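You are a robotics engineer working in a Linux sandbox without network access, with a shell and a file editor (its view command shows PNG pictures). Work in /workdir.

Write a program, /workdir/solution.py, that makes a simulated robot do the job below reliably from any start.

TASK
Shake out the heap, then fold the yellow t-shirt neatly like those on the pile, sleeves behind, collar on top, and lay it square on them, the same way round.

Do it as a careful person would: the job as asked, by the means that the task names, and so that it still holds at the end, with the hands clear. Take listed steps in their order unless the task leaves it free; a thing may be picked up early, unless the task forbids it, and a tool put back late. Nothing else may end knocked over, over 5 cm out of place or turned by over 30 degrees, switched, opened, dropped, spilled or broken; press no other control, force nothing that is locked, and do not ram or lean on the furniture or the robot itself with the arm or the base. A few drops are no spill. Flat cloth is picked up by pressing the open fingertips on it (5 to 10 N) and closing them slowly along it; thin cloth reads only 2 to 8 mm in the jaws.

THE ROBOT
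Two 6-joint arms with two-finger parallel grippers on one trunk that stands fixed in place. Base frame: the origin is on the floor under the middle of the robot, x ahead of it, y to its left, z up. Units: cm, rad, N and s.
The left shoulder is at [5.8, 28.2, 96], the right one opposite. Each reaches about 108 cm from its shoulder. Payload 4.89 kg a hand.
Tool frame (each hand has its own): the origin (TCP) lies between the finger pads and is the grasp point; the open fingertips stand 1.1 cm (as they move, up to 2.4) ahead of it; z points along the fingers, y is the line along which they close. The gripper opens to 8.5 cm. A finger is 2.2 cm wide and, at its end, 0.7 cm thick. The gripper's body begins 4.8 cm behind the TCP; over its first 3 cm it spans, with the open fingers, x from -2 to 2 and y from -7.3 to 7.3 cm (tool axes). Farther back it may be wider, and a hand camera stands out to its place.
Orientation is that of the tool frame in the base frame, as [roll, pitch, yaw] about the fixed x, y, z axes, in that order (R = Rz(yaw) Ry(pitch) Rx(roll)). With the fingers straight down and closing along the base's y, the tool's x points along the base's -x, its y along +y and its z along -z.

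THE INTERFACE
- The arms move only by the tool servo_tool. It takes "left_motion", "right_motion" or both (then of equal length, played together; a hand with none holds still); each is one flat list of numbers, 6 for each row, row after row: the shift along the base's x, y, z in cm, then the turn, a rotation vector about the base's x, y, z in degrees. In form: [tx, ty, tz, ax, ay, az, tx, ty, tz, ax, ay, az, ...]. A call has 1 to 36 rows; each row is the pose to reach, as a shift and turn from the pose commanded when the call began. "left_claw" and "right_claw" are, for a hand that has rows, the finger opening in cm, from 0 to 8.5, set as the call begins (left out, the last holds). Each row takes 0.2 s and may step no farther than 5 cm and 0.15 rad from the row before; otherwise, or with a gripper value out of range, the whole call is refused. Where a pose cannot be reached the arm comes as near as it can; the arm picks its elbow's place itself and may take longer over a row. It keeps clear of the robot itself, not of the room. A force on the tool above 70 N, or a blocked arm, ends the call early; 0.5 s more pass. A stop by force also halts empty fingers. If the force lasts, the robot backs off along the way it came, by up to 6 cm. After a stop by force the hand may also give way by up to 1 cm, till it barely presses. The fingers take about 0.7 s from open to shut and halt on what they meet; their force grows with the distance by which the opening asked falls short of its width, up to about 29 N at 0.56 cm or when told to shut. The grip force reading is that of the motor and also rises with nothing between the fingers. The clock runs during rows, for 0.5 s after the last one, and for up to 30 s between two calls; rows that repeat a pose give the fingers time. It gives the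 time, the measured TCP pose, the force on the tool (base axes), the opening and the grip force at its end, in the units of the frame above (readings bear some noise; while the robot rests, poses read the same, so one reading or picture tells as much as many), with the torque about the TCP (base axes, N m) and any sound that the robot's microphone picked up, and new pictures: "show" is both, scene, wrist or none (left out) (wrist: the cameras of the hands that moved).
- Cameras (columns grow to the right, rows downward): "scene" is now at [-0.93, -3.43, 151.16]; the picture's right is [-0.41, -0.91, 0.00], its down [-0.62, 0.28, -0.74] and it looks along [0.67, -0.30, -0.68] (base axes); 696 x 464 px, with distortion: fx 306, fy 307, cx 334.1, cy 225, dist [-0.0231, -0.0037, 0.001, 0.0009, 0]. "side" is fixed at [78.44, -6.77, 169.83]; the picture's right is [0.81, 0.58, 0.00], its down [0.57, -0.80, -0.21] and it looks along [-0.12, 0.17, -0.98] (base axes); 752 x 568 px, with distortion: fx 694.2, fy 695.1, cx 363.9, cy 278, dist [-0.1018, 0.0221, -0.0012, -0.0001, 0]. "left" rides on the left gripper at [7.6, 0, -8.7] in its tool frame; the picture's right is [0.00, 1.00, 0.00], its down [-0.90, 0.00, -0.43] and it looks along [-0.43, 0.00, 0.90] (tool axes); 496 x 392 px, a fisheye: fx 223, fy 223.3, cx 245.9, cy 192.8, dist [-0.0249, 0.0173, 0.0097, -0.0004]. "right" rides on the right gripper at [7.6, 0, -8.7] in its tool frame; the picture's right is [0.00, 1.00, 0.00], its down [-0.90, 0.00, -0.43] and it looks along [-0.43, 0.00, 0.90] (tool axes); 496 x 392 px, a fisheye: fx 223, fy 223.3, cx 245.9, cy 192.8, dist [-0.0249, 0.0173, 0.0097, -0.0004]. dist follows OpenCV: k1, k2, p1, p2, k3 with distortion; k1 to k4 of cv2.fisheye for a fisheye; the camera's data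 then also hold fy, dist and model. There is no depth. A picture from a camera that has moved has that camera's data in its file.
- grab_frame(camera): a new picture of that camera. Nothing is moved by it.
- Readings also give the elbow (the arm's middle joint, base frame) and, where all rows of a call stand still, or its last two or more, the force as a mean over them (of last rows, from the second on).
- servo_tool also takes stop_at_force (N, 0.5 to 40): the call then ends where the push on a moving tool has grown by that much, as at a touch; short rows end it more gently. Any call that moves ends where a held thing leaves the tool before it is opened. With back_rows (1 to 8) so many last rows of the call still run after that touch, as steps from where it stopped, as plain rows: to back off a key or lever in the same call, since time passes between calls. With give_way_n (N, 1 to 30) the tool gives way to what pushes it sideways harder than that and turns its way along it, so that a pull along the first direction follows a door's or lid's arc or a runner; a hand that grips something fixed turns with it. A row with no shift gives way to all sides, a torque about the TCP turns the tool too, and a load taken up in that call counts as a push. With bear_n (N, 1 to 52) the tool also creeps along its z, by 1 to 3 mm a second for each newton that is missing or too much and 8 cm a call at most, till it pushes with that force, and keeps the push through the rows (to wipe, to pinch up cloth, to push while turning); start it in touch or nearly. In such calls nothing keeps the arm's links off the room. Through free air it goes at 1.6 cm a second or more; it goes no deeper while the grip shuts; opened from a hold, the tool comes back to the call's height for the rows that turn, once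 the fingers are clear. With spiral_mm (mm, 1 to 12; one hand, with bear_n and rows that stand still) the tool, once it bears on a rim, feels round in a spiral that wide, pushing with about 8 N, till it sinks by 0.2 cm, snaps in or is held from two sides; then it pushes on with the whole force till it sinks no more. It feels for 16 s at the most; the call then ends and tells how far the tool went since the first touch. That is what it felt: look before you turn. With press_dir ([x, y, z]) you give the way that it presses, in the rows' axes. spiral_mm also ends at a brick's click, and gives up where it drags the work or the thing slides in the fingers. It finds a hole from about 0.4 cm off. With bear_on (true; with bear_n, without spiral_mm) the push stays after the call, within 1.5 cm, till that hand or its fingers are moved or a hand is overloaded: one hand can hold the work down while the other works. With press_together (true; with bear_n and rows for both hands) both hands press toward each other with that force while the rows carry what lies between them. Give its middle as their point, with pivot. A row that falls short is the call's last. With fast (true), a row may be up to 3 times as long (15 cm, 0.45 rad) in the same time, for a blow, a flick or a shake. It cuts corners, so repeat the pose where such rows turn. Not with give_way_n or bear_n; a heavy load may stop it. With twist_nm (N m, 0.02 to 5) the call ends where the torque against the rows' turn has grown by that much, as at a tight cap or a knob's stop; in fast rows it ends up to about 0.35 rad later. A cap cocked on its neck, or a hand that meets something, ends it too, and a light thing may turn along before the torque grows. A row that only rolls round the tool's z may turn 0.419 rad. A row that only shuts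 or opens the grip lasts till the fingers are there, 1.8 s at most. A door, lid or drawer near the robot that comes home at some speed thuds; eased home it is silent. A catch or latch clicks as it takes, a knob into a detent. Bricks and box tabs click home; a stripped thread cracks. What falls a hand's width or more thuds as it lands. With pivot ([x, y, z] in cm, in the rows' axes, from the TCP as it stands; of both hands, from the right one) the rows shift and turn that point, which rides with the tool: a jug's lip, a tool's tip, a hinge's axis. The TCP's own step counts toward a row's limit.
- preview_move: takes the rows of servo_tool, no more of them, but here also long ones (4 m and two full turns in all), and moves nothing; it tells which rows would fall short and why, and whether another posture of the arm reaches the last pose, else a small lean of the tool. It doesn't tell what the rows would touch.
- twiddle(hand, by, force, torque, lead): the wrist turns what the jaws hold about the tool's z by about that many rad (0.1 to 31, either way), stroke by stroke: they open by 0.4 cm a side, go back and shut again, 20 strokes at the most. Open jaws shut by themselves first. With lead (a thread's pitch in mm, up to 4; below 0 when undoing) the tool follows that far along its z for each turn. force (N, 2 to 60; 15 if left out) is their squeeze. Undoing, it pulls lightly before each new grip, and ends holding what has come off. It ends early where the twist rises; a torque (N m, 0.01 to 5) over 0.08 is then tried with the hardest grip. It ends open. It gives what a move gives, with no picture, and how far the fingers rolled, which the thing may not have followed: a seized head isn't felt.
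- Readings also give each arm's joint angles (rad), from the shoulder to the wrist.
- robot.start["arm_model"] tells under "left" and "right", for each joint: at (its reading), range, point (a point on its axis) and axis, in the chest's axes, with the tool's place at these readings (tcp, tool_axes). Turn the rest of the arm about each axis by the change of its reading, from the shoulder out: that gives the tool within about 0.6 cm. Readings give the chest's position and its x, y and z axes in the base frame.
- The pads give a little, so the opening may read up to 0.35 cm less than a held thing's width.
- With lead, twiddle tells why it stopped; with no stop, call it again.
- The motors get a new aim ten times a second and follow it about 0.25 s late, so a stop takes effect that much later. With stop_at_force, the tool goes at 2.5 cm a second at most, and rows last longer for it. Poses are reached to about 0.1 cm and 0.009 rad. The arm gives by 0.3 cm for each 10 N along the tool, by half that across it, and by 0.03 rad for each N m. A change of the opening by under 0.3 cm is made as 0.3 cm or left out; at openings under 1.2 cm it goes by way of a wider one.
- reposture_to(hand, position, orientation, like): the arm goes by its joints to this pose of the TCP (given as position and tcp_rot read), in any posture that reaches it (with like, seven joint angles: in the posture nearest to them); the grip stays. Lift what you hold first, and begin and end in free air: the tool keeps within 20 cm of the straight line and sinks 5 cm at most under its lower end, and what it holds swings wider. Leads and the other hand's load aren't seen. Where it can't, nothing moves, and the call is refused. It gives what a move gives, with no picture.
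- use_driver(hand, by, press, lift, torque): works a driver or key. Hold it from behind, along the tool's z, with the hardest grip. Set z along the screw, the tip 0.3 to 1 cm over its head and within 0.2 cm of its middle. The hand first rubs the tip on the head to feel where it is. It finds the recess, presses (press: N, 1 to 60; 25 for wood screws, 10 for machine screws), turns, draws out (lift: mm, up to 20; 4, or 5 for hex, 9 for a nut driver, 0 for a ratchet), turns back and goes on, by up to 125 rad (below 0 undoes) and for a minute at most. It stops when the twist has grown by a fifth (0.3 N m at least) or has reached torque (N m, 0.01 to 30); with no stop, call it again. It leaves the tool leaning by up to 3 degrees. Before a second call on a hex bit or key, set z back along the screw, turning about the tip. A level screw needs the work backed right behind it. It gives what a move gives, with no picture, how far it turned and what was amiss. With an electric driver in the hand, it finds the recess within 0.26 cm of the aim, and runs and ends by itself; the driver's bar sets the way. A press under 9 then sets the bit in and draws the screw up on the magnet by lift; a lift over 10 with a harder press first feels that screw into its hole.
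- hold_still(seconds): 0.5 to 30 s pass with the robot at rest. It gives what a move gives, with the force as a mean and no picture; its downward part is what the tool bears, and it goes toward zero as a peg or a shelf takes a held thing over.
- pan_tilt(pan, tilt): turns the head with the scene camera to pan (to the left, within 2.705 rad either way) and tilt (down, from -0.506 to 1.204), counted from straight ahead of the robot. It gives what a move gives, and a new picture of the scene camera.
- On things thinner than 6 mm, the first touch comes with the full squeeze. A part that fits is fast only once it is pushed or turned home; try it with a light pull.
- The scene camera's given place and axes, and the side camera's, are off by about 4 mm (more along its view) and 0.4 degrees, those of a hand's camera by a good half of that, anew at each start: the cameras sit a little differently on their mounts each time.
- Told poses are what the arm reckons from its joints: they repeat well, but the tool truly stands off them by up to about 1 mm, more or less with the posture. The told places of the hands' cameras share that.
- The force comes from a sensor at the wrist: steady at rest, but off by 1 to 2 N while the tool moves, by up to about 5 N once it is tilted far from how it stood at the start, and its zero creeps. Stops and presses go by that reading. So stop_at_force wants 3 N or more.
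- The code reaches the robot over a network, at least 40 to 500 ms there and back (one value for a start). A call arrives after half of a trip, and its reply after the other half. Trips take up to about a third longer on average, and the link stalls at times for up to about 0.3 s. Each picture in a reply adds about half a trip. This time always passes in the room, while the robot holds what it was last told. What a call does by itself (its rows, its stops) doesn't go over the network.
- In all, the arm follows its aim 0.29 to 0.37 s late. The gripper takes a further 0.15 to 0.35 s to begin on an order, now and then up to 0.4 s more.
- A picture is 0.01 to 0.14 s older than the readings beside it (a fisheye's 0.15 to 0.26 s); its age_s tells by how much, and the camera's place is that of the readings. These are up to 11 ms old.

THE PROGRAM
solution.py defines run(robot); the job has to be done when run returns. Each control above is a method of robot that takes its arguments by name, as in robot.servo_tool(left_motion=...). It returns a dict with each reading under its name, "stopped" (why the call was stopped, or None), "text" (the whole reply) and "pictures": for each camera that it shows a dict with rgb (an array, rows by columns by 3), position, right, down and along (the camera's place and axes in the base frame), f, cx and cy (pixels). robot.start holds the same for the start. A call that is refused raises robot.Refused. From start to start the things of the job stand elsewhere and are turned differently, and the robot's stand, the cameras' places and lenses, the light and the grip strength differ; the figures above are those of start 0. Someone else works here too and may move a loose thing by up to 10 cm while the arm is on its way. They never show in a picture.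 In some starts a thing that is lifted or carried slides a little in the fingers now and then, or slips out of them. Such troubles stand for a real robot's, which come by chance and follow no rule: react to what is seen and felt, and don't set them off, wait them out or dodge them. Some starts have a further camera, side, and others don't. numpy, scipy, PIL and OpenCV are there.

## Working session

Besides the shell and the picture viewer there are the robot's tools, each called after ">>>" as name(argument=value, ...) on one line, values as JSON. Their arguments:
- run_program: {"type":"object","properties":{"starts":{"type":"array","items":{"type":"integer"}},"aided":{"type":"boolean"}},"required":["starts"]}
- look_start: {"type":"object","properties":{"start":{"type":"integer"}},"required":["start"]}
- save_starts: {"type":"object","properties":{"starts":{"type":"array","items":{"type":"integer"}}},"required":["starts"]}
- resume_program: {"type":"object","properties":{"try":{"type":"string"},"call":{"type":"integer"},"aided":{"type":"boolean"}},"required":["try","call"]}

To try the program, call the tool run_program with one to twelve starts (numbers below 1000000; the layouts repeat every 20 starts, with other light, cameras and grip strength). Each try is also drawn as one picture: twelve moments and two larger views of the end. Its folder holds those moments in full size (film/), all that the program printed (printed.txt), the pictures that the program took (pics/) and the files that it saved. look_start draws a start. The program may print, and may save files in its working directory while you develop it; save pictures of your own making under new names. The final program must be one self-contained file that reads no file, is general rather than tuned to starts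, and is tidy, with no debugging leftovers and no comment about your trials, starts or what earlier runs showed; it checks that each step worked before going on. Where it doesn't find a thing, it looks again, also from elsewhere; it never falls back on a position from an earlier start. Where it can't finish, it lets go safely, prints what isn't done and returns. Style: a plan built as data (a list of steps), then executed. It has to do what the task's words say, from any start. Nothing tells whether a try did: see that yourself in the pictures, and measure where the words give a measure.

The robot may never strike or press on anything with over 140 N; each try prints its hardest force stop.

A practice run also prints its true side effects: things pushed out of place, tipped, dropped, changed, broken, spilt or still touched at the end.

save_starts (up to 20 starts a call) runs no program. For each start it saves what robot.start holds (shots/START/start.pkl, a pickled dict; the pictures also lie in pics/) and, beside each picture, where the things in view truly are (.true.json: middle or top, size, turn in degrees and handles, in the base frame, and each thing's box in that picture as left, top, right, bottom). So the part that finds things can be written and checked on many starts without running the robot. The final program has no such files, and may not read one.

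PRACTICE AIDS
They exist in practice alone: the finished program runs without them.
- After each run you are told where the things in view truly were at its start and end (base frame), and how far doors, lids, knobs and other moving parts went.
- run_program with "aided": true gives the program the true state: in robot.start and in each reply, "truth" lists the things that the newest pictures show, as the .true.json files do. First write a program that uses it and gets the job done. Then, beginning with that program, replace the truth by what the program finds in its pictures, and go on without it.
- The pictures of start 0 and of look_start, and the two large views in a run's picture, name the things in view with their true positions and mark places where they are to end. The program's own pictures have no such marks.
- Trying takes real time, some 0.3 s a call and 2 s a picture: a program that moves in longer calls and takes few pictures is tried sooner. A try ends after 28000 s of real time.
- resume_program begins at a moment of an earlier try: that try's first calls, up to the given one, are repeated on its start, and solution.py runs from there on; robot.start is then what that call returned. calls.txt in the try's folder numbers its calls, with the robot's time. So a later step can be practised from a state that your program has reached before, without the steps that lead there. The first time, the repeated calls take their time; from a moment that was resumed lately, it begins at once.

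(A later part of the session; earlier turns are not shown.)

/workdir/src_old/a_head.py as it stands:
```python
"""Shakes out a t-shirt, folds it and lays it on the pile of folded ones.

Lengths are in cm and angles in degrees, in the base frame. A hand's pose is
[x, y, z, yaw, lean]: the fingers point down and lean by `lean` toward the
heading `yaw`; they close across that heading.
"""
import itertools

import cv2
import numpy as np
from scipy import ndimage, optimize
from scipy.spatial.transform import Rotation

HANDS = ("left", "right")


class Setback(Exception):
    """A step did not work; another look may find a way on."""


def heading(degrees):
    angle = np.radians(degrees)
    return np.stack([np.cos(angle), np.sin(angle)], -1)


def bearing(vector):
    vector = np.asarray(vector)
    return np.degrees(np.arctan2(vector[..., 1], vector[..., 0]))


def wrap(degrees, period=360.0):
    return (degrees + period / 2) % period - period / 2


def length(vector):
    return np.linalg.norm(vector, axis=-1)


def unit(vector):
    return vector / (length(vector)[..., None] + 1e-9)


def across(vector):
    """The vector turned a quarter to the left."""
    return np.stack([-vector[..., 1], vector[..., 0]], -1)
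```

```bash
cd /workdir; cat src/a_head.py src/b_arm.py
```

```text
"""Shakes out a t-shirt, folds it and lays it on the pile of folded ones.

The shirt is spread face up, each side is tucked under along a line from hem to
shoulder, and the strip is lifted by its middle, so that the hem falls behind the
chest, and laid on the pile. After each move a hand's camera shows how it lies.

Lengths are in cm and angles in degrees, in the base frame. A hand's pose is
[x, y, z, yaw, tilt x, tilt y]: the fingers point down and close across the
heading `yaw`, and then the whole hand leans so that they point toward `tilt`.
"""
import itertools
from dataclasses import dataclass

import cv2
import numpy as np
from scipy import ndimage, optimize
from scipy.spatial.transform import Rotation

HANDS = ("left", "right")


class Setback(Exception):
    """A step did not work; another look may find a way on."""


def heading(degrees):
    angle = np.radians(degrees)
    return np.stack([np.cos(angle), np.sin(angle)], -1)


def bearing(vector):
    vector = np.asarray(vector)
    return np.degrees(np.arctan2(vector[..., 1], vector[..., 0]))


def wrap(degrees, period=360.0):
    return (degrees + period / 2) % period - period / 2


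def length(vector):
    return np.linalg.norm(vector, axis=-1)


def unit(vector):
    return vector / (length(vector)[..., None] + 1e-9)


def across(vector):
    """The vector turned a quarter to the left."""
    return np.stack([-vector[..., 1], vector[..., 0]], -1)


def lattice(*ranges):
    """All combinations of some values, one in each row."""
    return np.stack(np.meshgrid(*ranges, indexing="ij"), -1).reshape(-1, len(ranges))


def at_height(points, height):
    return np.concatenate([points, np.full(np.shape(points)[:-1] + (1,), height)], -1)


def spaced(polygon, gap, closed=True):
    """Points evenly along a polygon's edges."""
    corners = np.vstack([polygon, polygon[:1]]) if closed else np.asarray(polygon)
    run = np.concatenate([[0], np.cumsum(length(np.diff(corners, axis=0)))])
    marks = np.linspace(0, run[-1], max(int(run[-1] / gap), 3), endpoint=not closed)
    return np.stack([np.interp(marks, run, corners[:, k]) for k in range(2)], 1)


def box(size):
    return np.array([(-1, -1), (1, -1), (1, 1), (-1, 1)]) * np.asarray(size) / 2


class Frame:
    """Axes on the table: the second runs along a heading, the first to the right of that."""

    def __init__(self, origin, yaw):
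        self.origin, self.yaw = np.asarray(origin, float), float(yaw)
        self.axes = np.array([-across(heading(yaw)), heading(yaw)])

    def out(self, points):
        return self.origin + np.asarray(points, float) @ self.axes

    def into(self, points):
        return (points - self.origin) @ self.axes.T


# ---------------------------------------------------------------- the arms

UPPER_ARM, FOREARM, WRIST_LINK, HAND_LENGTH = 42.5, 39.2, 10.0, 24.2
SHOULDER_OFFSET, WRIST_OFFSET = 13.8, 13.3
LEAST_SPAN, LEAST_RADIUS = 24.0, 31.0
LEANS = np.array(sorted(np.arange(-30.0, 86.0, 3.0), key=abs))


def tool_axes(poses):
    way, tilt = heading(poses[..., 3]), poses[..., 4:]
    angle, axis = np.radians(length(tilt))[..., None], at_height(-across(unit(tilt)), 0.0)
    upright = at_height(-way, 0.0), at_height(across(way), 0.0), at_height(0 * way, -1.0)
    return [v * np.cos(angle) + np.cross(axis, v) * np.sin(angle)
            + axis * (axis * v).sum(-1, keepdims=True) * (1 - np.cos(angle)) for v in upright]


class Arm:
    """Where an arm's links are for a pose of its hand, with the elbow up."""

    def __init__(self, start, hand):
        self.side = 1.0 if hand == "left" else -1.0
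        self.base = np.add(start["arm_model"][hand]["point"][0], start["chest position"])

    def azimuth(self, point):
        return bearing(np.asarray(point)[..., :2] - self.base[:2])

    def reach(self, points, height, most_lean):
        """How far inside the arm's reach points at a height are, if the hand may lean outward."""
        lean = np.radians(np.linspace(0, most_lean, 12))
        rise = height - self.base[2] + HAND_LENGTH * np.cos(lean) - WRIST_LINK * np.sin(lean)
        wrist = np.sqrt(np.maximum((UPPER_ARM + FOREARM - 1) ** 2 - rise ** 2, 0)) + WRIST_LINK * np.cos(lean)
        farthest = (np.hypot(wrist, WRIST_OFFSET) + HAND_LENGTH * np.sin(lean)).max()
        radius = length(points - self.base[:2])
        return np.minimum(farthest - radius, radius - LEAST_RADIUS - 2)

    def wrist(self, poses):
        """The wrist's two joints, the arm's plane, and the reach that is left."""
        x, _, z = tool_axes(poses)
        outer = poses[..., :3] - HAND_LENGTH * z
        radius = np.maximum(length((outer - self.base)[..., :2]), WRIST_OFFSET + 1)
        turn = self.azimuth(outer) + self.side * np.degrees(np.arcsin(WRIST_OFFSET / radius))
        normal = at_height(across(heading(turn)), 0.0)
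        link = np.cross(z, normal)
        bend = length(link)
        link = unit(link)
        inner = outer - WRIST_LINK * link
        span = length(inner + self.side * WRIST_OFFSET * normal - self.base)
        spare = np.minimum.reduce([
            UPPER_ARM + FOREARM - 0.8 - span, span - LEAST_SPAN, radius - LEAST_RADIUS, 40 * (bend - 0.5),
            150 * ((x * -link).sum(-1) + 0.96), 88 - length(poses[..., 4:])])
        return outer, inner, normal, spare

    def least_lean(self, poses, spare=1.0):
        """The poses, leaning as much more, outward or inward, as it takes to reach them."""
        poses = np.array(poses, float)
        flat = poses.reshape(-1, 6)
        short = self.wrist(flat)[3] < spare
        trials = np.repeat(flat[short, None], len(LEANS), 1)
        trials[..., 4:] += LEANS[:, None] * heading(self.azimuth(trials))
        flat[short] = trials[np.arange(len(trials)), np.argmax(np.minimum(self.wrist(trials)[3], spare), 1)]
        return poses

    def balls(self, poses):
        """Spheres that cover the arm: their centres and radii."""
        x, y, z = tool_axes(poses)
        outer, inner, normal, _ = self.wrist(poses)
        inward = -self.side * normal
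        hinge = inner - WRIST_OFFSET * inward
        span = np.minimum(length(hinge - self.base), UPPER_ARM + FOREARM)[..., None]
        way = unit(hinge - self.base)
        along = (span ** 2 + UPPER_ARM ** 2 - FOREARM ** 2) / (2 * span)
        rise = np.sqrt(np.maximum(UPPER_ARM ** 2 - along ** 2, 0))
        elbow = self.base + along * way + rise * np.cross(way, normal)
        shoulder, knee = self.base + SHOULDER_OFFSET * inward, elbow + SHOULDER_OFFSET * inward
        tcp = poses[..., :3]
        parts = [(shoulder + (knee - shoulder) * k / 7, 7.4 if k in (0, 7) else 5.8) for k in range(8)]
        parts += [(self.base + 0 * tcp, 8.0), (knee + 2 * inward, 6.2), (elbow + 6 * inward, 6.2)]
        parts += [(elbow + (hinge - elbow) * k / 7, 6.2 if k == 0 else 4.6) for k in range(8)]
        parts += [(hinge - 2 * inward, 4.5), ((hinge + inner) / 2, 4.3),
                  (inner + 0.2 * (inner - outer), 4.6), ((inner + outer) / 2, 4.3)]
        parts += [(tcp - back * z, 4.6) for back in (26, 20, 15)] + [(tcp - 10 * z, 3.9)]
        parts += [(tcp - 15 * z - 4 * x, 2.6), (tcp - 9.8 * z + 8.1 * x, 2.2)]
        parts += [(tcp - 6.5 * z + side * 4.2 * y, 2.4) for side in (1, -1)]
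        parts += [(tcp - 1.0 * z + side * 1.5 * y, 1.3) for side in (1, -1)]
        return np.stack([p for p, _ in parts], -2), np.array([r for _, r in parts])


@dataclass
class Room:
    """The table, the wall behind it, the pile on its board and whatever else lies about."""
    height: float
    front: float
    back: float
    right: float
    left: float
    board: Frame
    board_size: np.ndarray
    pile_top: float
    clutter: np.ndarray

    def off_pile(self, points):
        out = abs(self.board.into(points[..., :2])) - self.board_size / 2
        return length(np.maximum(out, 0)) + np.minimum(out.max(-1), 0)

    def off_things(self, points):
        gaps = [length(points - thing) - 3.0 for thing in self.clutter]
        return np.minimum.reduce([self.off_pile(points), *gaps])

    def inside(self, points):
        x, y = points[..., 0], points[..., 1]
        return np.minimum.reduce([x - self.front, self.back - x, y - self.right, self.left - y])

    def clearance(self, centres, radii):
        above, beside = centres[..., 2] - self.pile_top, self.off_pile(centres)
        pile = np.where(beside > 0, np.hypot(beside, np.maximum(above, 0)), above)
        gaps = np.minimum.reduce([centres[..., 2] - self.height, self.back - 2 - centres[..., 0], pile])
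        return (gaps - radii).min(-1)


def by_hand(keys):
    return {hand: [key[hand] for key in keys] for hand in keys[0]}


class Body:
    """Both arms: builds paths, checks them and plays them on the robot."""

    def __init__(self, robot):
        self.robot, self.state = robot, robot.start
        self.arms = {hand: Arm(robot.start, hand) for hand in HANDS}
        self.room = None

    def call(self, name, **arguments):
        try:
            reply = getattr(self.robot, name)(**arguments)
        except self.robot.Refused as refusal:
            raise Setback(f"the robot refused: {refusal}") from None
        if "left_position" in reply:
            self.state = reply
        return reply

    def turn(self, hand):
        return Rotation.from_euler("xyz", self.state[hand + "_tcp_rot"])

    def pose(self, hand):
        _, y, z = self.turn(hand).as_matrix().T
        place = self.state[hand + "_position"]
        tilt = np.degrees(np.arccos(np.clip(-z[2], -1, 1))) * unit(z[:2])
        y = Rotation.from_rotvec([*across(tilt), 0], degrees=True).apply(y)
        azimuth = self.arms[hand].azimuth(place)
        return np.array([*place, azimuth + wrap(bearing(y) - 90 - azimuth), *tilt])

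    def poses(self, hands=HANDS):
        return {hand: self.pose(hand) for hand in hands}

    def width(self, hand):
        return self.state[hand + "_width"]

    def options(self, hand, point, yaw, stiff, level):
        """The best poses at a point that are in reach and clear of the room, and their costs.

        `stiff` is how many degrees of lean one degree off the yaw is worth. With `level`
        both fingertips stay at the same height."""
        arm = self.arms[hand]
        if level:
            twist, lean = lattice(np.arange(-90, 91, 7.5), np.arange(-25, 46, 5.0)).T
            tilt = lean[:, None] * heading(yaw + twist)
        else:
            twist, lean, way = lattice(np.arange(-90, 91, 30.0), np.arange(0, 86, 6.0), np.arange(0, 360, 30.0)).T
            twist, lean, way = (values[(lean > 0) | (way == 0)] for values in (twist, lean, way))
            tilt = lean[:, None] * heading(arm.azimuth(point) + way)
        trials = np.column_stack([np.tile(point, (len(tilt), 1)), yaw + twist, tilt])
        reach = arm.wrist(trials)[3] - 1e3 * (abs(trials[:, 3] - arm.azimuth(point)) > 165)
        cost = stiff * abs(twist) + abs(lean) + 25 * np.maximum(1.0 - reach, 0) + 1e3 * (reach < 0)
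        order = np.argsort(cost)[:48]
        trials, cost = trials[order], cost[order]
        if self.room is not None:
            gaps = self.room.clearance(*arm.balls(trials))
            cost += (gaps < 0) * (500 - 50 * gaps)
        order = np.argsort(cost)
        return trials[order], cost[order]

    def stances(self, points, yaws, stiff=2.0, level=False):
        """The best poses for one or both hands that keep the arms off each other."""
        choices = {hand: self.options(hand, point, yaws[hand], stiff, level) for hand, point in points.items()}
        poses = {hand: trials[0] for hand, (trials, _) in choices.items()}
        if len(poses) == 1 or self.apart(poses["left"], poses["right"]) > 0.5:
            return poses
        (lefts, left_cost), (rights, right_cost) = choices["left"], choices["right"]
        gaps = self.apart(lefts[:, None], rights[None])
        cost = left_cost[:, None] + right_cost + 60 * np.maximum(0.5 - gaps, 0)
        i, j = np.unravel_index(cost.argmin(), cost.shape)
        return {"left": lefts[i], "right": rights[j]}

    def apart(self, left, right):
        """The room that poses of the two hands leave between the arms."""
        (a, a_radii), (b, b_radii) = self.arms["left"].balls(left), self.arms["right"].balls(right)
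        square = (a * a).sum(-1)[..., None] + (b * b).sum(-1)[..., None, :] - 2 * a @ np.swapaxes(b, -1, -2)
        return (np.sqrt(np.maximum(square, 0)) - a_radii[:, None] - b_radii).min((-2, -1)) - 2.5

    def route(self, keys, begin=None, step=4.7, swing=7.8):
        """Rows through key poses (a list for each hand), at most a step apart."""
        begin = begin or self.poses()
        hands = list(keys)
        knots = np.stack([np.array([begin[hand], *keys[hand]], float) for hand in hands], 1)
        shares = np.linspace(0, 1, 9)[1:, None, None]
        fine = np.concatenate([knots[:1]] + [a + (b - a) * shares for a, b in zip(knots, knots[1:])])
        for i, hand in enumerate(hands):
            fine[1:-1, i] = self.arms[hand].least_lean(fine[1:-1, i], 0.3)
        change = np.diff(fine, axis=0)
        turned = abs(change[..., 3]) + length(change[..., 4:])
        need = np.maximum(length(change[..., :3]) / step, turned / swing).max(1).reshape(-1, 8) + 1e-6
        need *= (np.ceil(need.sum(1) - 0.02).clip(1) / need.sum(1))[:, None]
        clock = np.concatenate([[0], np.cumsum(need)])
        ticks = np.arange(1, round(clock[-1]) + 1)
        return {hand: np.stack([np.interp(ticks, clock, fine[:, i, k]) for k in range(6)], 1)
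                for i, hand in enumerate(hands)}

    def margin(self, rows, begin=None):
        """The least room that is left along the rows: below zero they cannot be played."""
        begin = begin or self.poses()
        gaps = [self.apart(*(rows.get(hand, begin[hand][None]) for hand in HANDS)).min()]
        for hand, poses in rows.items():
            gaps.append(self.arms[hand].wrist(poses)[3].min())
            if self.room is not None:
                gaps.append(self.room.clearance(*self.arms[hand].balls(poses)).min())
        return min(gaps)

    def course_margin(self, keys):
        """The margin along key poses from the first on, with a hand that has none parked."""
        begin = {**{hand: self.parked(hand) for hand in HANDS}, **keys[0]}
        return self.margin(self.route(by_hand(keys), begin, step=7.0, swing=15.0), begin)

    def play(self, rows, show=None, **options):
        count = len(next(iter(rows.values())))
        for first in range(0, count, 36):
            for hand, poses in rows.items():
                poses = poses[first:first + 36]
                turns = Rotation.from_matrix(np.stack(tool_axes(poses), -1)) * self.turn(hand).inv()
                shifts = poses[:, :3] - self.state[hand + "_position"]
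                options[hand + "_motion"] = np.hstack([shifts, turns.as_rotvec(degrees=True)]).ravel().tolist()
            if show and first + 36 >= count:
                options["show"] = show
            reply = self.call("servo_tool", **options)
            if reply["stopped"]:
                break
            if any(length(self.pose(hand)[:3] - poses[:first + 36][-1, :3]) > 2.0 for hand, poses in rows.items()):
                raise Setback("a move fell short")
        return reply

    def go(self, keys, step=4.7, claw=None, rest=0, **options):
        """Moves through key poses (each for one or both hands); a setback if the hands don't arrive."""
        rows = self.route(by_hand(keys), step=step)
        rows = {hand: np.vstack([poses] + [poses[-1]] * rest) for hand, poses in rows.items()}
        if claw is not None:
            options.update({hand + "_claw": claw for hand in rows})
        reply = self.play(rows, **options)
        if reply["stopped"]:
            raise Setback("a move was stopped: " + reply["stopped"])
        return reply

    def nudge(self, hands, shift=(0.0, 0.0), rows=1, claw=None, **options):
        """Shifts hands a little along the table, or holds them still."""
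        for hand in hands:
            options[hand + "_motion"] = [float(value) for k in range(1, rows + 1)
                                         for value in (*np.multiply(shift, k / rows), 0, 0, 0, 0)]
            if claw is not None:
                options[hand + "_claw"] = claw
        return self.call("servo_tool", **options)

    def above(self, poses, rise):
        return {hand: self.arms[hand].least_lean(pose + [0, 0, rise, 0, 0, 0]) for hand, pose in poses.items()}

    def parked(self, hand):
        yaw = 35.0 if hand == "left" else -5.0
        return np.array([*(self.arms[hand].base[:2] + 52 * heading(yaw)), 108.0, yaw, 0.0, 0.0])

    def transit(self, goals, **options):
        """Takes empty hands to their goals, clear of the room and of each other; a hand with none parks."""
        begin = self.poses()
        goals = {hand: goals.get(hand, self.parked(hand)) for hand in HANDS}
        ceiling = self.room.height + 14 if self.room is not None else 0.0

        def ways(hand):
            here, there = (self.arms[hand].least_lean([*pose[:2], max(pose[2], ceiling), *pose[3:]])
                           for pose in (begin[hand], goals[hand]))
            aside = self.parked(hand)
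            middles = [[there, there], [here, here], [aside, aside], [aside, there]]
            return [[here, *middle, there, goals[hand]] for middle in middles]

        best = None
        for i, j in sorted(itertools.product(range(4), repeat=2), key=sum):
            keys, last = [], begin
            for left, right in zip(ways("left")[i], ways("right")[j]):
                if max(abs(left - last["left"]).max(), abs(right - last["right"]).max()) > 0.3:
                    last = {"left": left, "right": right}
                    keys.append(last)
            keys = keys or [goals]
            rows = self.route(by_hand(keys), begin)
            margin = self.margin({hand: poses[min(2, len(poses) - 1):] for hand, poses in rows.items()})
            if best is None or margin > best[0]:
                best = margin, keys
            if margin >= -0.2:
                break
        if best[0] < -1.5:
            raise Setback("there is no clear way for the arms")
        return self.go(best[1], **options)
```

```bash
cd /workdir; cat src/c_cam.py src/e_see.py; cat devx.py; cat solution.py
```

```text
# ---------------------------------------------------------------- the cameras

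def lens(offsets):
    """Where a fisheye shows offsets (right, down, along), in radians from its middle."""
    radius = length(offsets[..., :2])
    return unit(offsets[..., :2]) * np.arctan2(radius, offsets[..., 2])[..., None]


def in_view(angles, opening=8.5):
    """How far directions are from the rim of a hand camera's picture and from the gripper in it."""
    side, down = abs(angles[..., 0]), angles[..., 1]
    inner = 0.038 * opening - 0.04
    finger = np.maximum.reduce([0.04 + 0.008 * opening - down, inner - side,
                                np.minimum(side - inner - 0.15 - 1.2 * down, 0.3 - down)])
    return np.minimum.reduce([1.06 - length(angles), down + 0.85, 0.53 - down, finger])


def project(picture, points):
    """Pixel places of points in a hand camera's picture, and whether it shows them."""
    angles = lens((points - picture["position"]) @ np.array([picture[axis] for axis in ("right", "down", "along")]).T)
    square = (angles ** 2).sum(-1, keepdims=True)
    bent = angles * np.polyval([*picture["dist"][::-1], 1.0], square)
    pixels = bent * [picture["f"], picture["fy"]] + [picture["cx"], picture["cy"]]
    framed = ((pixels >= 1) & (pixels <= np.subtract(picture["rgb"].shape[1::-1], 2))).all(-1)
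    return pixels, framed & (in_view(angles, picture["opening"]) > 0)


class Grid:
    """A square of a level plane, as seen from above: x runs up the rows and y to the left."""

    def __init__(self, centre, half, scale):
        self.scale, self.size = scale, int(2 * half * scale)
        self.corner = np.asarray(centre[:2], float) + half
        steps = np.arange(self.size) / scale
        self.points = self.corner - np.stack(np.meshgrid(steps, steps, indexing="ij"), -1)

    def cells(self, points):
        return (self.corner - points) * self.scale

    def at(self, image, points):
        cells = np.moveaxis(self.cells(np.asarray(points, float)), -1, 0)
        return ndimage.map_coordinates(image, cells.reshape(2, -1), order=1, mode="nearest").reshape(cells.shape[1:])

    def view(self, picture, height):
        """The picture laid on the plane at a height, and the cells that it shows."""
        pixels, seen = project(picture, at_height(self.points, height))
        pixels = pixels.astype(np.float32)
        return cv2.remap(picture["rgb"], pixels[..., 0], pixels[..., 1], cv2.INTER_CUBIC).astype(np.float32), seen

    def fill(self, points):
        """The cells within the convex hull of points."""
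        mask = np.zeros((self.size, self.size), np.uint8)
        hull = cv2.convexHull(np.round(self.cells(points)[:, ::-1] * 16).astype(np.int32))
        return cv2.fillConvexPoly(mask, hull, 1, shift=4) > 0

    def outline(self, mask):
        contours = cv2.findContours(mask.astype(np.uint8), cv2.RETR_EXTERNAL, cv2.CHAIN_APPROX_NONE)[0]
        return self.corner - max(contours, key=len)[:, 0, ::-1] / self.scale

    def depth(self, mask):
        """Distance from the mask's edge: above zero inside it, below zero outside."""
        inner, outer = (cv2.distanceTransform(m.astype(np.uint8), cv2.DIST_L2, 5) for m in (mask, ~mask))
        return np.where(mask, inner - 0.5, 0.5 - outer) / self.scale

    def area(self, mask):
        return mask.sum() / self.scale ** 2

    def opened(self, mask, radius):
        """The mask without the parts that are too narrow for a disc."""
        core = self.depth(mask) > radius
        return mask & (self.depth(core) >= -radius) if core.any() else core

    def pieces(self, mask, least):
        """The mask's connected parts of at least an area, the largest first."""
        labels, count = ndimage.label(mask)
        sizes = np.bincount(labels.ravel(), minlength=count + 1)[1:] / self.scale ** 2
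        return [labels == k + 1 for k in np.argsort(-sizes) if sizes[k] >= least]


def tints(image):
    """For each cell, the logarithms of red and blue against green, and that of green."""
    red, green, blue = np.moveaxis(np.log(cv2.GaussianBlur(image, (0, 0), 0.7).clip(0) + 4), -1, 0)
    return np.dstack([red - green, blue - green, green])


class Sight:
    """A picture laid on a level plane, and what is yellow or blue in it."""

    def __init__(self, grid, picture, height):
        self.grid, self.picture, self.height = grid, picture, height
        self.image, self.seen = grid.view(picture, height)
        self.tint = tints(self.image)
        self.red, self.blue, self.light = np.moveaxis(self.tint - picture["ground"], -1, 0)
        glare = np.clip((self.image[..., 1] - 170) / 60, 0, 1)
        self.yellow = self.seen & (self.blue < 0.12 * glare - 0.32) & (self.red < 0.33) & (self.light > -1.7)
        self.azure = self.seen & (self.blue - self.red > 0.55) & (self.light > -1.2)

    def shadow_of(self, polygon, top):
        """The cells that a block on the plane covers in this view."""
        eye = self.picture["position"]
        cast = eye[:2] + (polygon - eye[:2]) * (eye[2] - self.height) / (eye[2] - top)
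        return self.grid.fill(np.vstack([polygon, cast]))


def ground_tint(picture):
    """The tint of the table: the commonest one of the warm, fairly light parts of a picture."""
    tint = tints(picture["rgb"].astype(np.float32))[::3, ::3].reshape(-1, 3)
    warmth = tint[:, 0] - tint[:, 1]
    wood = (warmth > 0.12) & (tint[:, 1] > -0.45) & (tint[:, 2] > np.percentile(tint[:, 2], 55))
    return np.median(tint[wood] if wood.sum() > 200 else tint, 0)


def rectangle(points, yaw):
    """The smallest rectangle round points: its frame, turned as near as can be to a heading, and size."""
    angle = cv2.minAreaRect(points.astype(np.float32))[2]
    frame = Frame([0, 0], yaw + wrap(angle - yaw, 90))
    low, high = frame.into(points).min(0), frame.into(points).max(0)
    return Frame(frame.out((low + high) / 2), frame.yaw), high - low


# ---------------------------------------------------------------- looking

USUAL_TABLE = 75.0
LOOKOUTS = ((52, 25), (48, -12), (48, 65), (72, 20))


def find_board(sights):
    """The points of the blue board that lies under something yellow."""
    grid = sights[0].grid
    azure, yellow = (np.any([getattr(sight, colour) for sight in sights], 0) for colour in ("azure", "yellow"))
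    rims = [azure & (grid.depth(piece) > -5) for piece in grid.pieces(yellow, 80)]
    rim = max(rims, key=np.sum, default=azure & False)
    pieces = grid.pieces(rim, 3)
    return grid.points[np.any(pieces, 0)] if pieces and grid.area(rim) > 15 else None


def find_level(pictures, grid, heights, chosen):
    """The height at which two pictures agree best on the cells that `chosen` picks from each."""
    def likeness(height):
        sights = [Sight(grid, picture, height) for picture in pictures]
        cells = ndimage.binary_erosion(chosen(sights[0]) & chosen(sights[1]), iterations=3)
        a, b = ((sight.tint - cv2.GaussianBlur(sight.tint, (0, 0), 2.0))[cells] * [1, 1, 0.5] for sight in sights)
        return (a * b).sum() / np.sqrt((a * a).sum() * (b * b).sum() + 1e-9)

    rough = max(heights, key=likeness)
    return max(rough + np.arange(-0.8, 0.9, 0.2), key=likeness)


def find_edge(sights, start, way, stretch):
    """How far from a point the table goes on in a direction, judged along a stretch across it."""
    steps = np.arange(0.0, 100.0, 0.5)
    lines = start + steps[:, None, None] * way + np.arange(*stretch, 1.0)[:, None] * across(way)
    strength, known = np.zeros(len(steps)), np.zeros(len(steps), bool)
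    for sight in sights:
        grid = sight.grid
        plain = grid.at(grid.depth(sight.seen & ~sight.yellow & ~sight.azure), lines) > 2
        change = np.dstack([grid.at(layer, lines + way) - grid.at(layer, lines - way)
                            for layer in (sight.red, sight.blue, 0.3 * sight.light)])
        for k in np.flatnonzero(plain.sum(1) >= 12):
            strength[k], known[k] = max(strength[k], length(np.median(change[k, plain[k]], 0))), True
    found = np.flatnonzero(strength > 0.055)
    if len(found):
        return steps[found[0] + strength[found[0]:found[0] + 5].argmax()]
    return steps[known].max() if known.any() else 0.0


def survey(pictures, centre):
    """The room, from two pictures of one camera on either side of the pile and one of the other."""
    def bare(sight):
        return sight.seen & (sight.grid.depth(sight.yellow | sight.azure) < -1.5)

    def cloth(sight):
        return sight.seen & (sight.grid.depth(sight.yellow) > -2.5) & (length(sight.grid.points - centre) < 17)

    height = find_level(pictures[:2], Grid(centre, 48, 1.5), USUAL_TABLE + np.arange(-12, 12.5, 1.0), bare)
    points = find_board([Sight(Grid(centre, 36, 4), picture, height + 0.7) for picture in pictures[:2]])
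    if points is None:
        raise Setback("the pile is not to be seen")
    board, size = rectangle(points, 0.0)
    centre = board.origin
    top = find_level(pictures[:2], Grid(centre, 20, 3), height + np.arange(1.0, 16.0, 0.8), cloth)
    grid = Grid(centre + [20, 25], 95, 2)
    sights = [Sight(grid, picture, height) for picture in pictures]
    rim = size.max() / 2
    front, back, right, left = (
        centre[axis] + sign * (rim + find_edge(sights, centre + sign * rim * way, sign * way, stretch))
        for axis, sign, way, stretch in ((0, -1, heading(0), (-45, 25)), (0, 1, heading(0), (-25, 45)),
                                         (1, -1, heading(90), (-12, 50)), (1, 1, heading(90), (-50, 12))))
    room = Room(height, front, back, right, left, board, size, top, np.zeros((0, 2)))
    odd = np.any([sight.seen & ((sight.blue - sight.red > 0.35) | (sight.light < -1.0))
                  & (grid.depth(sight.yellow) < -6) for sight in sights[:2]], 0)
    odd &= (room.inside(grid.points) > 3) & (room.off_pile(grid.points) > 4)
    for piece in grid.pieces(ndimage.binary_closing(odd, iterations=4), 12):
        room.clutter = np.vstack([room.clutter, spaced(grid.outline(piece), 4.0)])
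    return room, sights


class Eyes:
    """Takes the hands' cameras to where they see something."""

    def __init__(self, body):
        self.body = body
        self.mounts = {}
        for hand in HANDS:
            picture, back = body.state["pictures"][hand], body.turn(hand).inv()
            self.mounts[hand] = (back.apply(picture["position"] - np.array(body.state[hand + "_position"])),
                                 back.apply([picture[axis] for axis in ("right", "down", "along")]))

    def picture(self, hand):
        """The picture of a hand's camera that came with the last reply."""
        picture = self.body.state["pictures"][hand]
        return dict(picture, opening=self.body.width(hand), ground=ground_tint(picture))

    def from_above(self, places):
        """Pictures from hands that hang high over places on the table."""
        goals = {hand: self.body.arms[hand].least_lean([*place, USUAL_TABLE + 46, 0, 0, 0])
                 for hand, place in places.items()}
        self.body.transit(goals, claw=8.5, rest=1, show="wrist")
        return [self.picture(hand) for hand in places]

    def find_room(self):
        picture = self.picture("left")
        for lookout in (*LOOKOUTS, None):
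            points = find_board([Sight(Grid(picture["position"], 70, 2), picture, USUAL_TABLE)])
            if points is not None:
                break
            if lookout is None:
                raise Setback("the pile is not to be seen")
            picture, = self.from_above({"left": lookout})
        centre = (points.min(0) + points.max(0)) / 2
        pictures = self.from_above({"left": centre + [-2, -20]})
        pictures += self.from_above({"left": centre + [12, 26], "right": centre + [10, -24]})
        return survey(pictures, centre)

    def look(self, points, height, distance):
        """A picture of points at a height, from as nearly overhead and as near a distance as can be."""
        body = self.body
        centre = (points.min(0) + points.max(0)) / 2
        best = None
        for hand, arm in body.arms.items():
            azimuth = arm.azimuth(centre)
            out, aside, rise, yaw = lattice(np.arange(-20, 13, 4.0), [-8, 0, 8], [0, 5, 10, 15], np.arange(-90, 91, 45)).T
            places = Frame(centre, azimuth).out(np.column_stack([aside, out]))
            poses = arm.least_lean(np.column_stack([places, height + distance + rise, azimuth + yaw, 0 * places]))
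            axes = np.stack(tool_axes(poses), 1)
            eyes = poses[:, :3] + self.mounts[hand][0] @ axes
            offsets = (at_height(points, height) - eyes[:, None]) @ np.swapaxes(self.mounts[hand][1] @ axes, 1, 2)
            gaps = np.minimum.reduce([arm.wrist(poses)[3], body.room.clearance(*arm.balls(poses)), body.apart(
                *(poses if other == hand else body.parked(other) for other in HANDS)) - 1])
            cost = 500 * np.maximum(0.03 - in_view(lens(offsets)).min(1), 0) + length(eyes[:, :2] - centre)
            cost += 0.5 * rise + 0.06 * abs(yaw) + 1e3 * (gaps < 0)
            if best is None or cost.min() < best[0]:
                best = cost.min(), hand, poses[cost.argmin()]
        body.transit({best[1]: best[2]}, claw=8.5, rest=1, show="wrist")
        return self.picture(best[1])

import time,os,json,pickle,sys,traceback
src=''.join(open('/workdir/src/'+f).read() for f in sorted(os.listdir('/workdir/src')) if f.endswith('.py'))
if os.path.basename(os.getcwd())[:1].isdigit(): open('core.py','w').write(src)
exec(compile(src,'core.py','exec'))
LAY=json.load(open('/workdir/layouts.json'))
def log(*a):
    with open('log.txt','a') as f: print(*a,file=f)
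def start_no(): return int(''.join(c for c in os.getcwd().split('start')[-1].split('_')[0] if c.isdigit()))
def yl(r):
    _,y,z=Rotation.from_euler('xyz',r).as_matrix().T; t=np.degrees(np.arccos(np.clip(-z[2],-1,1)))*unit(z[:2]); y=Rotation.from_rotvec([*across(t),0],degrees=True).apply(y)
    return int(wrap(bearing(y)-90)),int(t[0]),int(t[1])
class Spy:
    def __init__(s,robot):
        s._r=robot; s.start=robot.start if 'arm_model' in robot.start else {**robot.start,'arm_model':pickle.load(open(f'/workdir/shots/{start_no()%20}/start.pkl','rb'))['arm_model']}; s.Refused=robot.Refused; s.n=0; s.t0=time.time(); s.truth=robot.start.get('truth'); s.q=robot.start; s.c=time.process_time()
    def shirt(s):
        x=[t for t in s.truth or [] if t['name']=='yellow t-shirt']; return x[0] if x else None
    def __getattr__(s,name):
        def f(**kw):
            cpu=time.process_time()-s.c; r=getattr(s._r,name)(**kw); s.n+=1
            if 'left_position' in r: s.q=r
            if r.get('truth'): s.truth=r['truth']
            q=s.q; T=s.shirt()
            o={k:(round(v,1) if isinstance(v,float) else v) for k,v in kw.items() if 'motion' not in k and k not in('press_dir','right_claw')}
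            log(f"#{s.n} {name[:5]} {max([len(v)//6 for k,v in kw.items() if 'motion' in k]+[0])} {o} c{cpu:.1f} w{time.time()-s.t0:.0f} t{q['t']} {(r['stopped'] or '')[:70]}",*[f"|{h[0]} {np.round(q[h+'_position'],1).tolist()} {yl(q[h+'_tcp_rot'])} F{q[h+'_ft_force']} w{q[h+'_width']}" for h in HANDS if h+'_motion' in kw],
                *[l for l in r['text'].split('\n') if ':' not in l[:22] and not l.startswith(('left joints','right joints')) or 'short' in l][:2])
            if T and r.get('truth') and 'show' in kw: log('      own',T['own_corners'],'neck',T['neck'],'open',T['lies_open'],'top',T['top_z'])
            s.c=time.process_time()
            return r
        return f
def true_room(k):
    l=LAY[str(k%20)]; return Room(74.0,l['xb']-80,l['xb'],l['ye'],l['ye']+110,Frame([l['px'],l['py']],l['yaw']),np.array([24.,29]),79.0,np.zeros((0,2)))
exec(open('/workdir/devx.py').read())
def run(robot):
    spy=Spy(robot); k=start_no(); b=Body(spy); E=Eyes(b)
    def prev(goals):
        kw={}
        for h,p in goals.items():
            p=np.array(p,float); t=Rotation.from_matrix(np.stack(tool_axes(p),-1))*b.turn(h).inv()
            kw[h+'_motion']=np.hstack([p[...,:3]-b.state[h+'_position'],t.as_rotvec(degrees=True)]).ravel().tolist()
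        try: return robot.preview_move(**kw)['text'].replace('\n',' / ')[:500]
        except Exception as e: return 'REF '+str(e)[:200]
    try:
        _s=survey
        def sv(p,c):
            pickle.dump((p,c),open('survey.pkl','wb')); return _s(p,c)
        globals()['survey']=sv
        room,sights=E.find_room(); b.room=room; log(room.height,room.front,room.back,room.right,room.left,room.board.origin,room.board.yaw,room.board_size,room.pile_top,len(room.clutter)); log(LAY[str(k%20)])
        T=spy.shirt(); c=np.array(T['centre'][:2]); p=E.look(c+box([30,30]),room.height,24); pickle.dump((p,spy.truth,c),open('heap.pkl','wb'))
        p=E.look(room.board.out(box(room.board_size)),room.pile_top,24); pickle.dump((p,spy.truth,c),open('pile.pkl','wb'))
        F=room.board; L,R=F.out([[-9.7,-11.2],[9.7,-11.2]])
        for yl_,yr in ((-90,-90),(0,0),(-90,90),(90,90)):
            goals={'left':[[*(L+[25,0]),105,F.yaw+yl_,0,0],[*L,81,F.yaw+yl_,0,0]],'right':[[*(R+[25,0]),105,F.yaw+yr,0,0],[*R,81,F.yaw+yr,0,0]]}
            G={h:np.array(v) for h,v in goals.items()}
            log('F',yl_,yr,L.round(1),'r',length(L-[6,42]).round(1),'spare',b.arms['left'].wrist(G['left'])[3].round(1),'apart',b.apart(G['left'],G['right']).round(1),prev(goals))
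        if k%20 in (0,12,19):
            b.transit({},claw=8.5)
            for az in (-30,10):
              for yaw in (-90,0):
                for z in (81,95):
                    rows=[[*(np.array([6,42])+r*heading(az)),z,yaw,0,0] for r in range(40,17,-2)]
                    log('near',az,yaw,z,prev({'left':rows}))
    except Exception as e:
        log(traceback.format_exc()); print('ERR',e)
```

```bash
cd /workdir; cat src_old/d_fit.py src_old/f_act.py; cat runs/007_start111/solution.py
```

```text
# ---------------------------------------------------------------- the shape of a t-shirt

# Half the outline of a t-shirt that lies flat: across from its middle, and up from its hem.
PATTERN = np.array([(0, 0), (17.6, 0), (17.6, 28.8), (21, 27.6), (26.3, 36.3), (14.6, 43.6), (6.5, 46.8),
                    (5.8, 47.8), (3, 46.3), (0, 45.9)])
HALF_WIDTH, SHIRT_LENGTH = PATTERN[1, 0], PATTERN[:, 1].max()


def spaced(polygon, gap, closed=True):
    """Points evenly along a polygon's edges."""
    corners = np.vstack([polygon, polygon[:1]]) if closed else np.asarray(polygon)
    run = np.concatenate([[0], np.cumsum(length(np.diff(corners, axis=0)))])
    marks = np.linspace(0, run[-1], max(int(run[-1] / gap), 3), endpoint=not closed)
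    return np.stack([np.interp(marks, run, corners[:, k]) for k in range(2)], 1)


def mirrored(points):
    return np.vstack([points, points[::-1] * [-1, 1]])


class Frame:
    """Axes on the table: the second runs along a heading, the first to the right of that."""

    def __init__(self, origin, yaw):
        self.origin, self.yaw = np.asarray(origin, float), yaw
        self.axes = np.array([-across(heading(yaw)), heading(yaw)])

    def out(self, points):
        return self.origin + np.asarray(points, float) @ self.axes

    def into(self, points):
        return (points - self.origin) @ self.axes.T


def fit_edges(grid, depth, edges, guesses, scale=0.7):
    """Of the frames that put some edges on a mask's outline the best, and each point's miss."""
    def misses(pose):
        return grid.at(depth, Frame(pose[:2], pose[2]).out(edges))

    fits = [optimize.least_squares(misses, guess, loss="cauchy", f_scale=scale, x_scale=[1, 1, 3],
                                   diff_step=1e-3, max_nfev=25) for guess in guesses]
    best = min(fits, key=lambda fit: fit.cost)
    return Frame(best.x[:2], wrap(best.x[2])), best.fun


def fit_shirt(grid, mask, whole):
    """Lays the pattern (or only its hem and lower sides) on a mask."""
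    depth = grid.depth(mask).astype(np.float32)
    lower = spaced(np.array([(0.5, 0), (HALF_WIDTH, 0), (HALF_WIDTH, 24)]), 1.5, False)
    edges = mirrored(np.vstack([lower, spaced(PATTERN[5:], 1.0, False)]) if whole else lower)
    inner = np.stack(np.meshgrid(np.arange(-14, 15, 7.0), np.arange(4, 41 if whole else 25, 6.0)), -1).reshape(-1, 2)
    centre = grid.points[mask].mean(0)
    shifts = np.stack(np.meshgrid(np.arange(-6, 7, 2.0), np.arange(-28, -13, 2.0)), -1).reshape(-1, 1, 2)
    trials = []
    for yaw in np.arange(0, 360, 6.0):
        frame = Frame(centre, yaw)
        cost = np.minimum(abs(grid.at(depth, frame.out(edges + shifts))), 3).mean(1)
        cost += np.clip(1 - grid.at(depth, frame.out(inner + shifts)), 0, 3).mean(1)
        trials.append((cost.min(), *frame.out(shifts[cost.argmin(), 0]), yaw))
    frame, misses = fit_edges(grid, depth, edges, [trial[1:] for trial in sorted(trials)[:5]])
    return frame, edges, misses

# ---------------------------------------------------------------- handling cloth

PRESS = 7.0
HOLDING = 0.12


def reach_radius(height, most_lean):
    """How far from its base an arm gets at a height above its shoulder."""
    lean = np.radians(LEANS[LEANS <= most_lean])
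    rise = height + HAND_LENGTH * np.cos(lean) - WRIST_LINK * np.sin(lean)
    wrist = np.sqrt(np.maximum((UPPER_ARM + FOREARM - 1) ** 2 - rise ** 2, 0)) + WRIST_LINK * np.cos(lean)
    return (np.hypot(wrist, WRIST_OFFSET) + HAND_LENGTH * np.sin(lean)).max()


class Hands:
    """Pinching, lifting, shaking and laying down cloth."""

    def __init__(self, body):
        self.body = body

    @property
    def room(self):
        return self.body.room

    def spare(self, hand, points, height=2.5, most_lean=32.0):
        """How well a hand reaches points at a height above the table."""
        base = self.body.arms[hand].base
        radius = length(points - base[:2])
        farthest = reach_radius(self.room.height + height - base[2], most_lean)
        return np.minimum(farthest - radius, radius - 33)

    def pinch_poses(self, points, closings, stiff=1.0, floor=None):
        """Poses whose fingertips touch points and close along headings, or nearly so."""
        floor = self.room.height if floor is None else floor
        azimuths = {hand: self.body.arms[hand].azimuth(point) for hand, point in points.items()}
        yaws = {hand: azimuth + wrap(closings[hand] + 90 - azimuth, 180) for hand, azimuth in azimuths.items()}
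        poses = self.body.stances({hand: [*point, floor + 2.9] for hand, point in points.items()}, yaws, stiff)
        for pose in poses.values():
            pose[:2] -= 1.6 * np.sin(np.radians(pose[4])) * heading(pose[3])
        return poses

    def above(self, poses, rise):
        return {hand: self.body.arms[hand].least_lean(pose + [0, 0, rise, 0, 0]) for hand, pose in poses.items()}

    def pinch(self, poses, opening=4.0):
        """From just above, presses the open fingertips on the cloth and closes them along it."""
        body = self.body
        bias = np.mean([body.state[hand + "_ft_force"][2] for hand in poses])
        press = dict(bear_n=float(np.clip(PRESS + bias, 3, 12)), press_dir=[0, 0, -1])
        body.go({hand: [pose] for hand, pose in poses.items()}, step=3.5, claw=opening)
        body.stay(poses, rows=2, **press)
        body.stay(poses, claw=0.0, **press)

    def check_grip(self, hands):
        if any(self.body.width(hand) < HOLDING for hand in hands):
            raise Setback("the cloth is not in the fingers")

    def let_go(self, hands, opening=4.5, rise=9.0):
        self.body.stay(hands, claw=opening)
        self.body.go({hand: [pose] for hand, pose in self.above(self.body.poses(hands), rise).items()})

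    def hold_poses(self, grip, centre, angle, span, height, stiff=0.3):
        """Poses of the hands that hold cloth: `angle` is the heading from the right one to the left."""
        points = {hand: [*(centre + self.body.arms[hand].side * span / 2 * heading(angle)), self.room.height + height]
                  for hand in grip}
        return self.body.stances(points, {hand: angle + twist for hand, twist in grip.items()}, stiff)

    def places(self, hands, span, drop, shape, sides=(1, -1)):
        """Where hanging cloth can be laid out, the roomiest first.

        `shape` is its outline, along the line of the hands and down from it. Each place
        is (room, centre of the hands at the end, their angle, side to which the cloth trails)."""
        room = self.room
        xs, ys = np.arange(room.front + 4, room.back - 6, 2.0), np.arange(room.right + 4, room.left, 2.0)
        centres = np.stack(np.meshgrid(xs, ys), -1).reshape(-1, 2)
        grid = Grid([(room.front + room.back) / 2, (room.right + room.left) / 2], 110, 1)
        free = room.free(grid.points)
        outline = spaced(shape, 3.5)
        found = []
        for angle in (np.arange(30, 121, 7.5) if len(hands) == 2 else np.arange(-180, 180, 10.0)):
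            for side in sides:
                line, trail = heading(angle), side * across(heading(angle))
                reach = []
                for hand in hands:
                    ends = centres + self.body.arms[hand].side * span / 2 * line
                    reach += [self.spare(hand, ends, 4.0, 40.0), self.spare(hand, ends + trail * drop, drop + 3, 85.0),
                              room.back - 7 - np.maximum(ends, ends + trail * drop)[:, 0]]
                if len(hands) == 1:
                    tips = [centres, centres + trail * drop]
                    near, far = tips if trail @ heading(75.0) > 0 else tips[::-1]
                    reach += [self.spare("right", near) - 5, self.spare("left", far) - 3,
                              np.full(len(centres), 25 * (abs(trail @ heading(70.0)) - 0.6))]
                reach = np.min(reach, 0) + 1.5
                good = reach > 0
                if good.any():
                    points = centres[good, None] + outline[:, :1] * line + outline[:, 1:] * trail
                    score = np.minimum(grid.at(free, points).min(1), reach[good])
                    found += [(score[i], centres[good][i], angle, side) for i in np.argsort(-score)[:4]]
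        return sorted(found, key=lambda place: -place[0])

    def laying_keys(self, grip, span, drop, place):
        """Key poses that trail hanging cloth onto the table, from over its middle on."""
        _, centre, angle, side = place
        trail = side * across(heading(angle))
        course = [(drop / 2, drop + 9, 0.3), (drop + 2, drop + 5, 0.3), (drop * 0.55, drop * 0.62 + 3, 0.3),
                  (5.0, 8.0, 0.8), (0.0, 4.0, 0.8)]
        return [self.hold_poses(grip, centre + back * trail, angle, span, height, stiff)
                for back, height, stiff in course]

    def choose_place(self, grip, span, drop, shape, sides=(1, -1)):
        best = None
        for place in self.places(list(grip), span, drop, shape, sides)[:24]:
            if best is not None and place[0] < best[0]:
                break
            keys = self.laying_keys(grip, span, drop, place)
            begin = {**{hand: self.body.parked(hand) for hand in HANDS}, **keys[0]}
            margin = self.body.margin(self.body.route(by_hand(keys[1:]), begin), begin)
            worth = place[0] + 10 * min(margin, 0)
            if best is None or worth > best[0]:
                best = worth, place, keys
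        if best is None:
            raise Setback("there is no room to lay the shirt out")
        return best

    def shake(self, hands, way):
        poses = self.body.poses(hands)
        swing = np.array([*(way * 7), -9, 0, 0])
        beats = [1, 2, 1, 0, 1, 2, 1, 0, 1, 0, 0]
        self.body.play({hand: np.array([pose + k * swing * [1, 1, 0.6, 0, 0] for k in beats])
                        for hand, pose in poses.items()}, fast=True)

    def pull_taut(self, most):
        """Moves the hands apart till the cloth between them is taut; gives their distance."""
        body = self.body
        poses = body.poses()
        line = poses["left"][:2] - poses["right"][:2]
        shift = np.array([*unit(line), 0, 0, 0])
        slack = max(most - length(line), 1.0)
        keys = {hand: [body.arms[hand].least_lean(pose + body.arms[hand].side * shift * slack / 2)]
                for hand, pose in poses.items()}
        body.play(body.route(keys, step=max(slack / 2 / 35, 0.45)), stop_at_force=3.5)
        return length(body.pose("left")[:2] - body.pose("right")[:2])


def by_hand(keys):
    return {hand: [key[hand] for key in keys] for hand in keys[0]}

exec(open('/workdir/devx.py').read())
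def run(robot):
    spy=Spy(robot); k=start_no(); b=Body(spy); b.room=true_room(k); H=Hands(b); c=np.array([67.,40]); pl=b.room.pile
    try:
        b.call('pan_tilt',pan=0.1,tilt=0.7)
        g,m=look2(b,spy,c,0,118); fr,_,mis=fit_shirt(g,m,True); log('frame',fr.origin,fr.yaw)
        F=10.75; T=2.8
        s=-1 if fr.out([10,20])[1]>fr.out([-10,20])[1] else 1
        P=fr.out([[s*F,2.4],[s*F,42.8]]); poses,ang,o=pair_poses(H,P,fr.yaw+90,None,0.4)
        b.transit(H.above(poses,8),claw=3.0); ridge_pinch(H,poses)
        n=s*fr.axes[0]; c0=P.mean(0); span=length(P[0]-P[1]); grip={h:wrap(p[3]-ang+45,180)-45 for h,p in poses.items()}
        grip={h:p[3]-ang for h,p in poses.items()}
        K=lambda c,a,z,sp=None,st=0.7: H.hold_poses(grip,c,a,sp or span,z+T,st)
        a1=78.0; n1=heading(bearing(n)+a1-ang); e=np.array([67.,4.])
        run_keys(H,[K(c0-2*n,ang,10),K(c0-6*n,ang-10,28),K((c0+e-25*n1)/2,(ang+a1)/2,42),K(e-16*n1,a1,42)],'lift',step=4,show='both')
        log('taut',span,H.pull_taut(46)); span=length(b.pose('left')[:2]-b.pose('right')[:2])-0.8
        run_keys(H,[K(e-29*n1,a1,35)],step=3,rest=2,show='both')
        run_keys(H,[K(e-24*n1,a1,22),K(e-14*n1,a1,9)],step=3,show='both')
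        run_keys(H,[K(e-10*n1,a1,4.5),K(e-5*n1,a1,3.2)],step=2,show='both')
        run_keys(H,[K(e,a1,1.0)],step=2,show='both')
        H.let_go(HANDS,3.0,7)
        yaw=fr.yaw+a1-ang; f2=Frame(e-n1*(F-1.3)-heading(yaw)*22.6,yaw); c=f2.out([0,24])
        g,m=look2(b,spy,c,1,114,fr=f2)
        ed=np.vstack([spaced(np.array([(s*8,0),(-s*17.6,0),(-s*17.6,24)]),1.5,False),spaced(PATTERN[5:]*[-s,1],1.0,False),spaced(PATTERN[6:]*[s,1],1.0,False)])
        f2,mis=fit_edges(g,g.depth(m).astype(np.float32),ed,[[*f2.origin,f2.yaw]],1.0); L=f2.into(g.points[m])
        log('fit2',f2.origin,f2.yaw,abs(mis).mean(),'edge',[round((s*L[abs(L[:,1]-v)<.5][:,0]).max(),1) for v in range(2,44,5)])
        P=f2.out([[-s*F,2.4],[-s*F,42.8]]); poses,ang,o=pair_poses(H,P,f2.yaw+90); n=-s*f2.axes[0]
        b.transit(H.above(poses,8),claw=3.0); ridge_pinch(H,poses,3.0,-1.3*n)
        e=P.mean(0); span=length(P[0]-P[1])+0.5; grip={h:p[3]-ang for h,p in poses.items()}
        run_keys(H,[K(e-5*n,ang,6),K(e-16*n,ang,15.5)],step=2.5,rest=2,show='both')
        run_keys(H,[K(e-13*n,ang,9),K(e-10*n,ang,4.5)],step=2,show='both')
        run_keys(H,[K(e-5*n,ang,3.2),K(e-1.3*n,ang,1.0)],step=2,show='both')
        H.let_go(HANDS,3.0,7)
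        g,m=look2(b,spy,c,2,114,fr=f2); L=f2.into(g.points[m]); mid=(L[:,1].min()+L[:,1].max())/2-0.3
        log('edges',[[round(f(L[abs(L[:,1]-v)<.5][:,0]),1) for v in range(2,44,5)] for f in (min,max)],L[:,1].min(),L[:,1].max())
        Q=L[abs(L[:,1]-mid)<1.5][:,0]; P=f2.out([[Q.min()+1.1,mid],[Q.max()-1.1,mid]]); 
        poses=H.pinch_poses(dict(zip(HANDS,P)),{h:f2.yaw for h in HANDS},1.5,74.3); ang=bearing(P[0]-P[1])%360; ang=ang if ang<270 else ang-360
        log('mid',ang,{h:p.round(0).tolist() for h,p in poses.items()},b.margin({h:p[None] for h,p in poses.items()}))
        b.transit(H.above(poses,8),claw=3.5); ridge_pinch(H,poses,3.5)
        c0=P.mean(0); span=length(P[0]-P[1]); grip={h:p[3]-ang for h,p in poses.items()}
        pw=heading(pl['yaw']); pc=pl['board']-0.5*pw; a=pl['yaw']+90; e=pc-10.7*pw
        run_keys(H,[K(c0,ang,12)],step=2.5,show='both')
        run_keys(H,[K(c0,ang,31)],step=2.5,show='both')
        run_keys(H,[K((c0+e+27*pw)/2,(ang+a)/2,31),K(e+27*pw,a,31)],step=2.5,rest=3,show='both')
        run_keys(H,[K(e+24*pw,a,26.5),K(e+14*pw,a,18)],step=2.5,show='both')
        run_keys(H,[K(e+5*pw,a,10),K(e,a,6.8)],step=2.5,show='both')
        H.let_go(HANDS,3.5)
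        b.room.pile['top']=80.5
        look2(b,spy,pc,5,108,80.0)
    except Exception as e:
        log(traceback.format_exc()); print('ERR',e); b.call('grab_frame',camera='scene')
```

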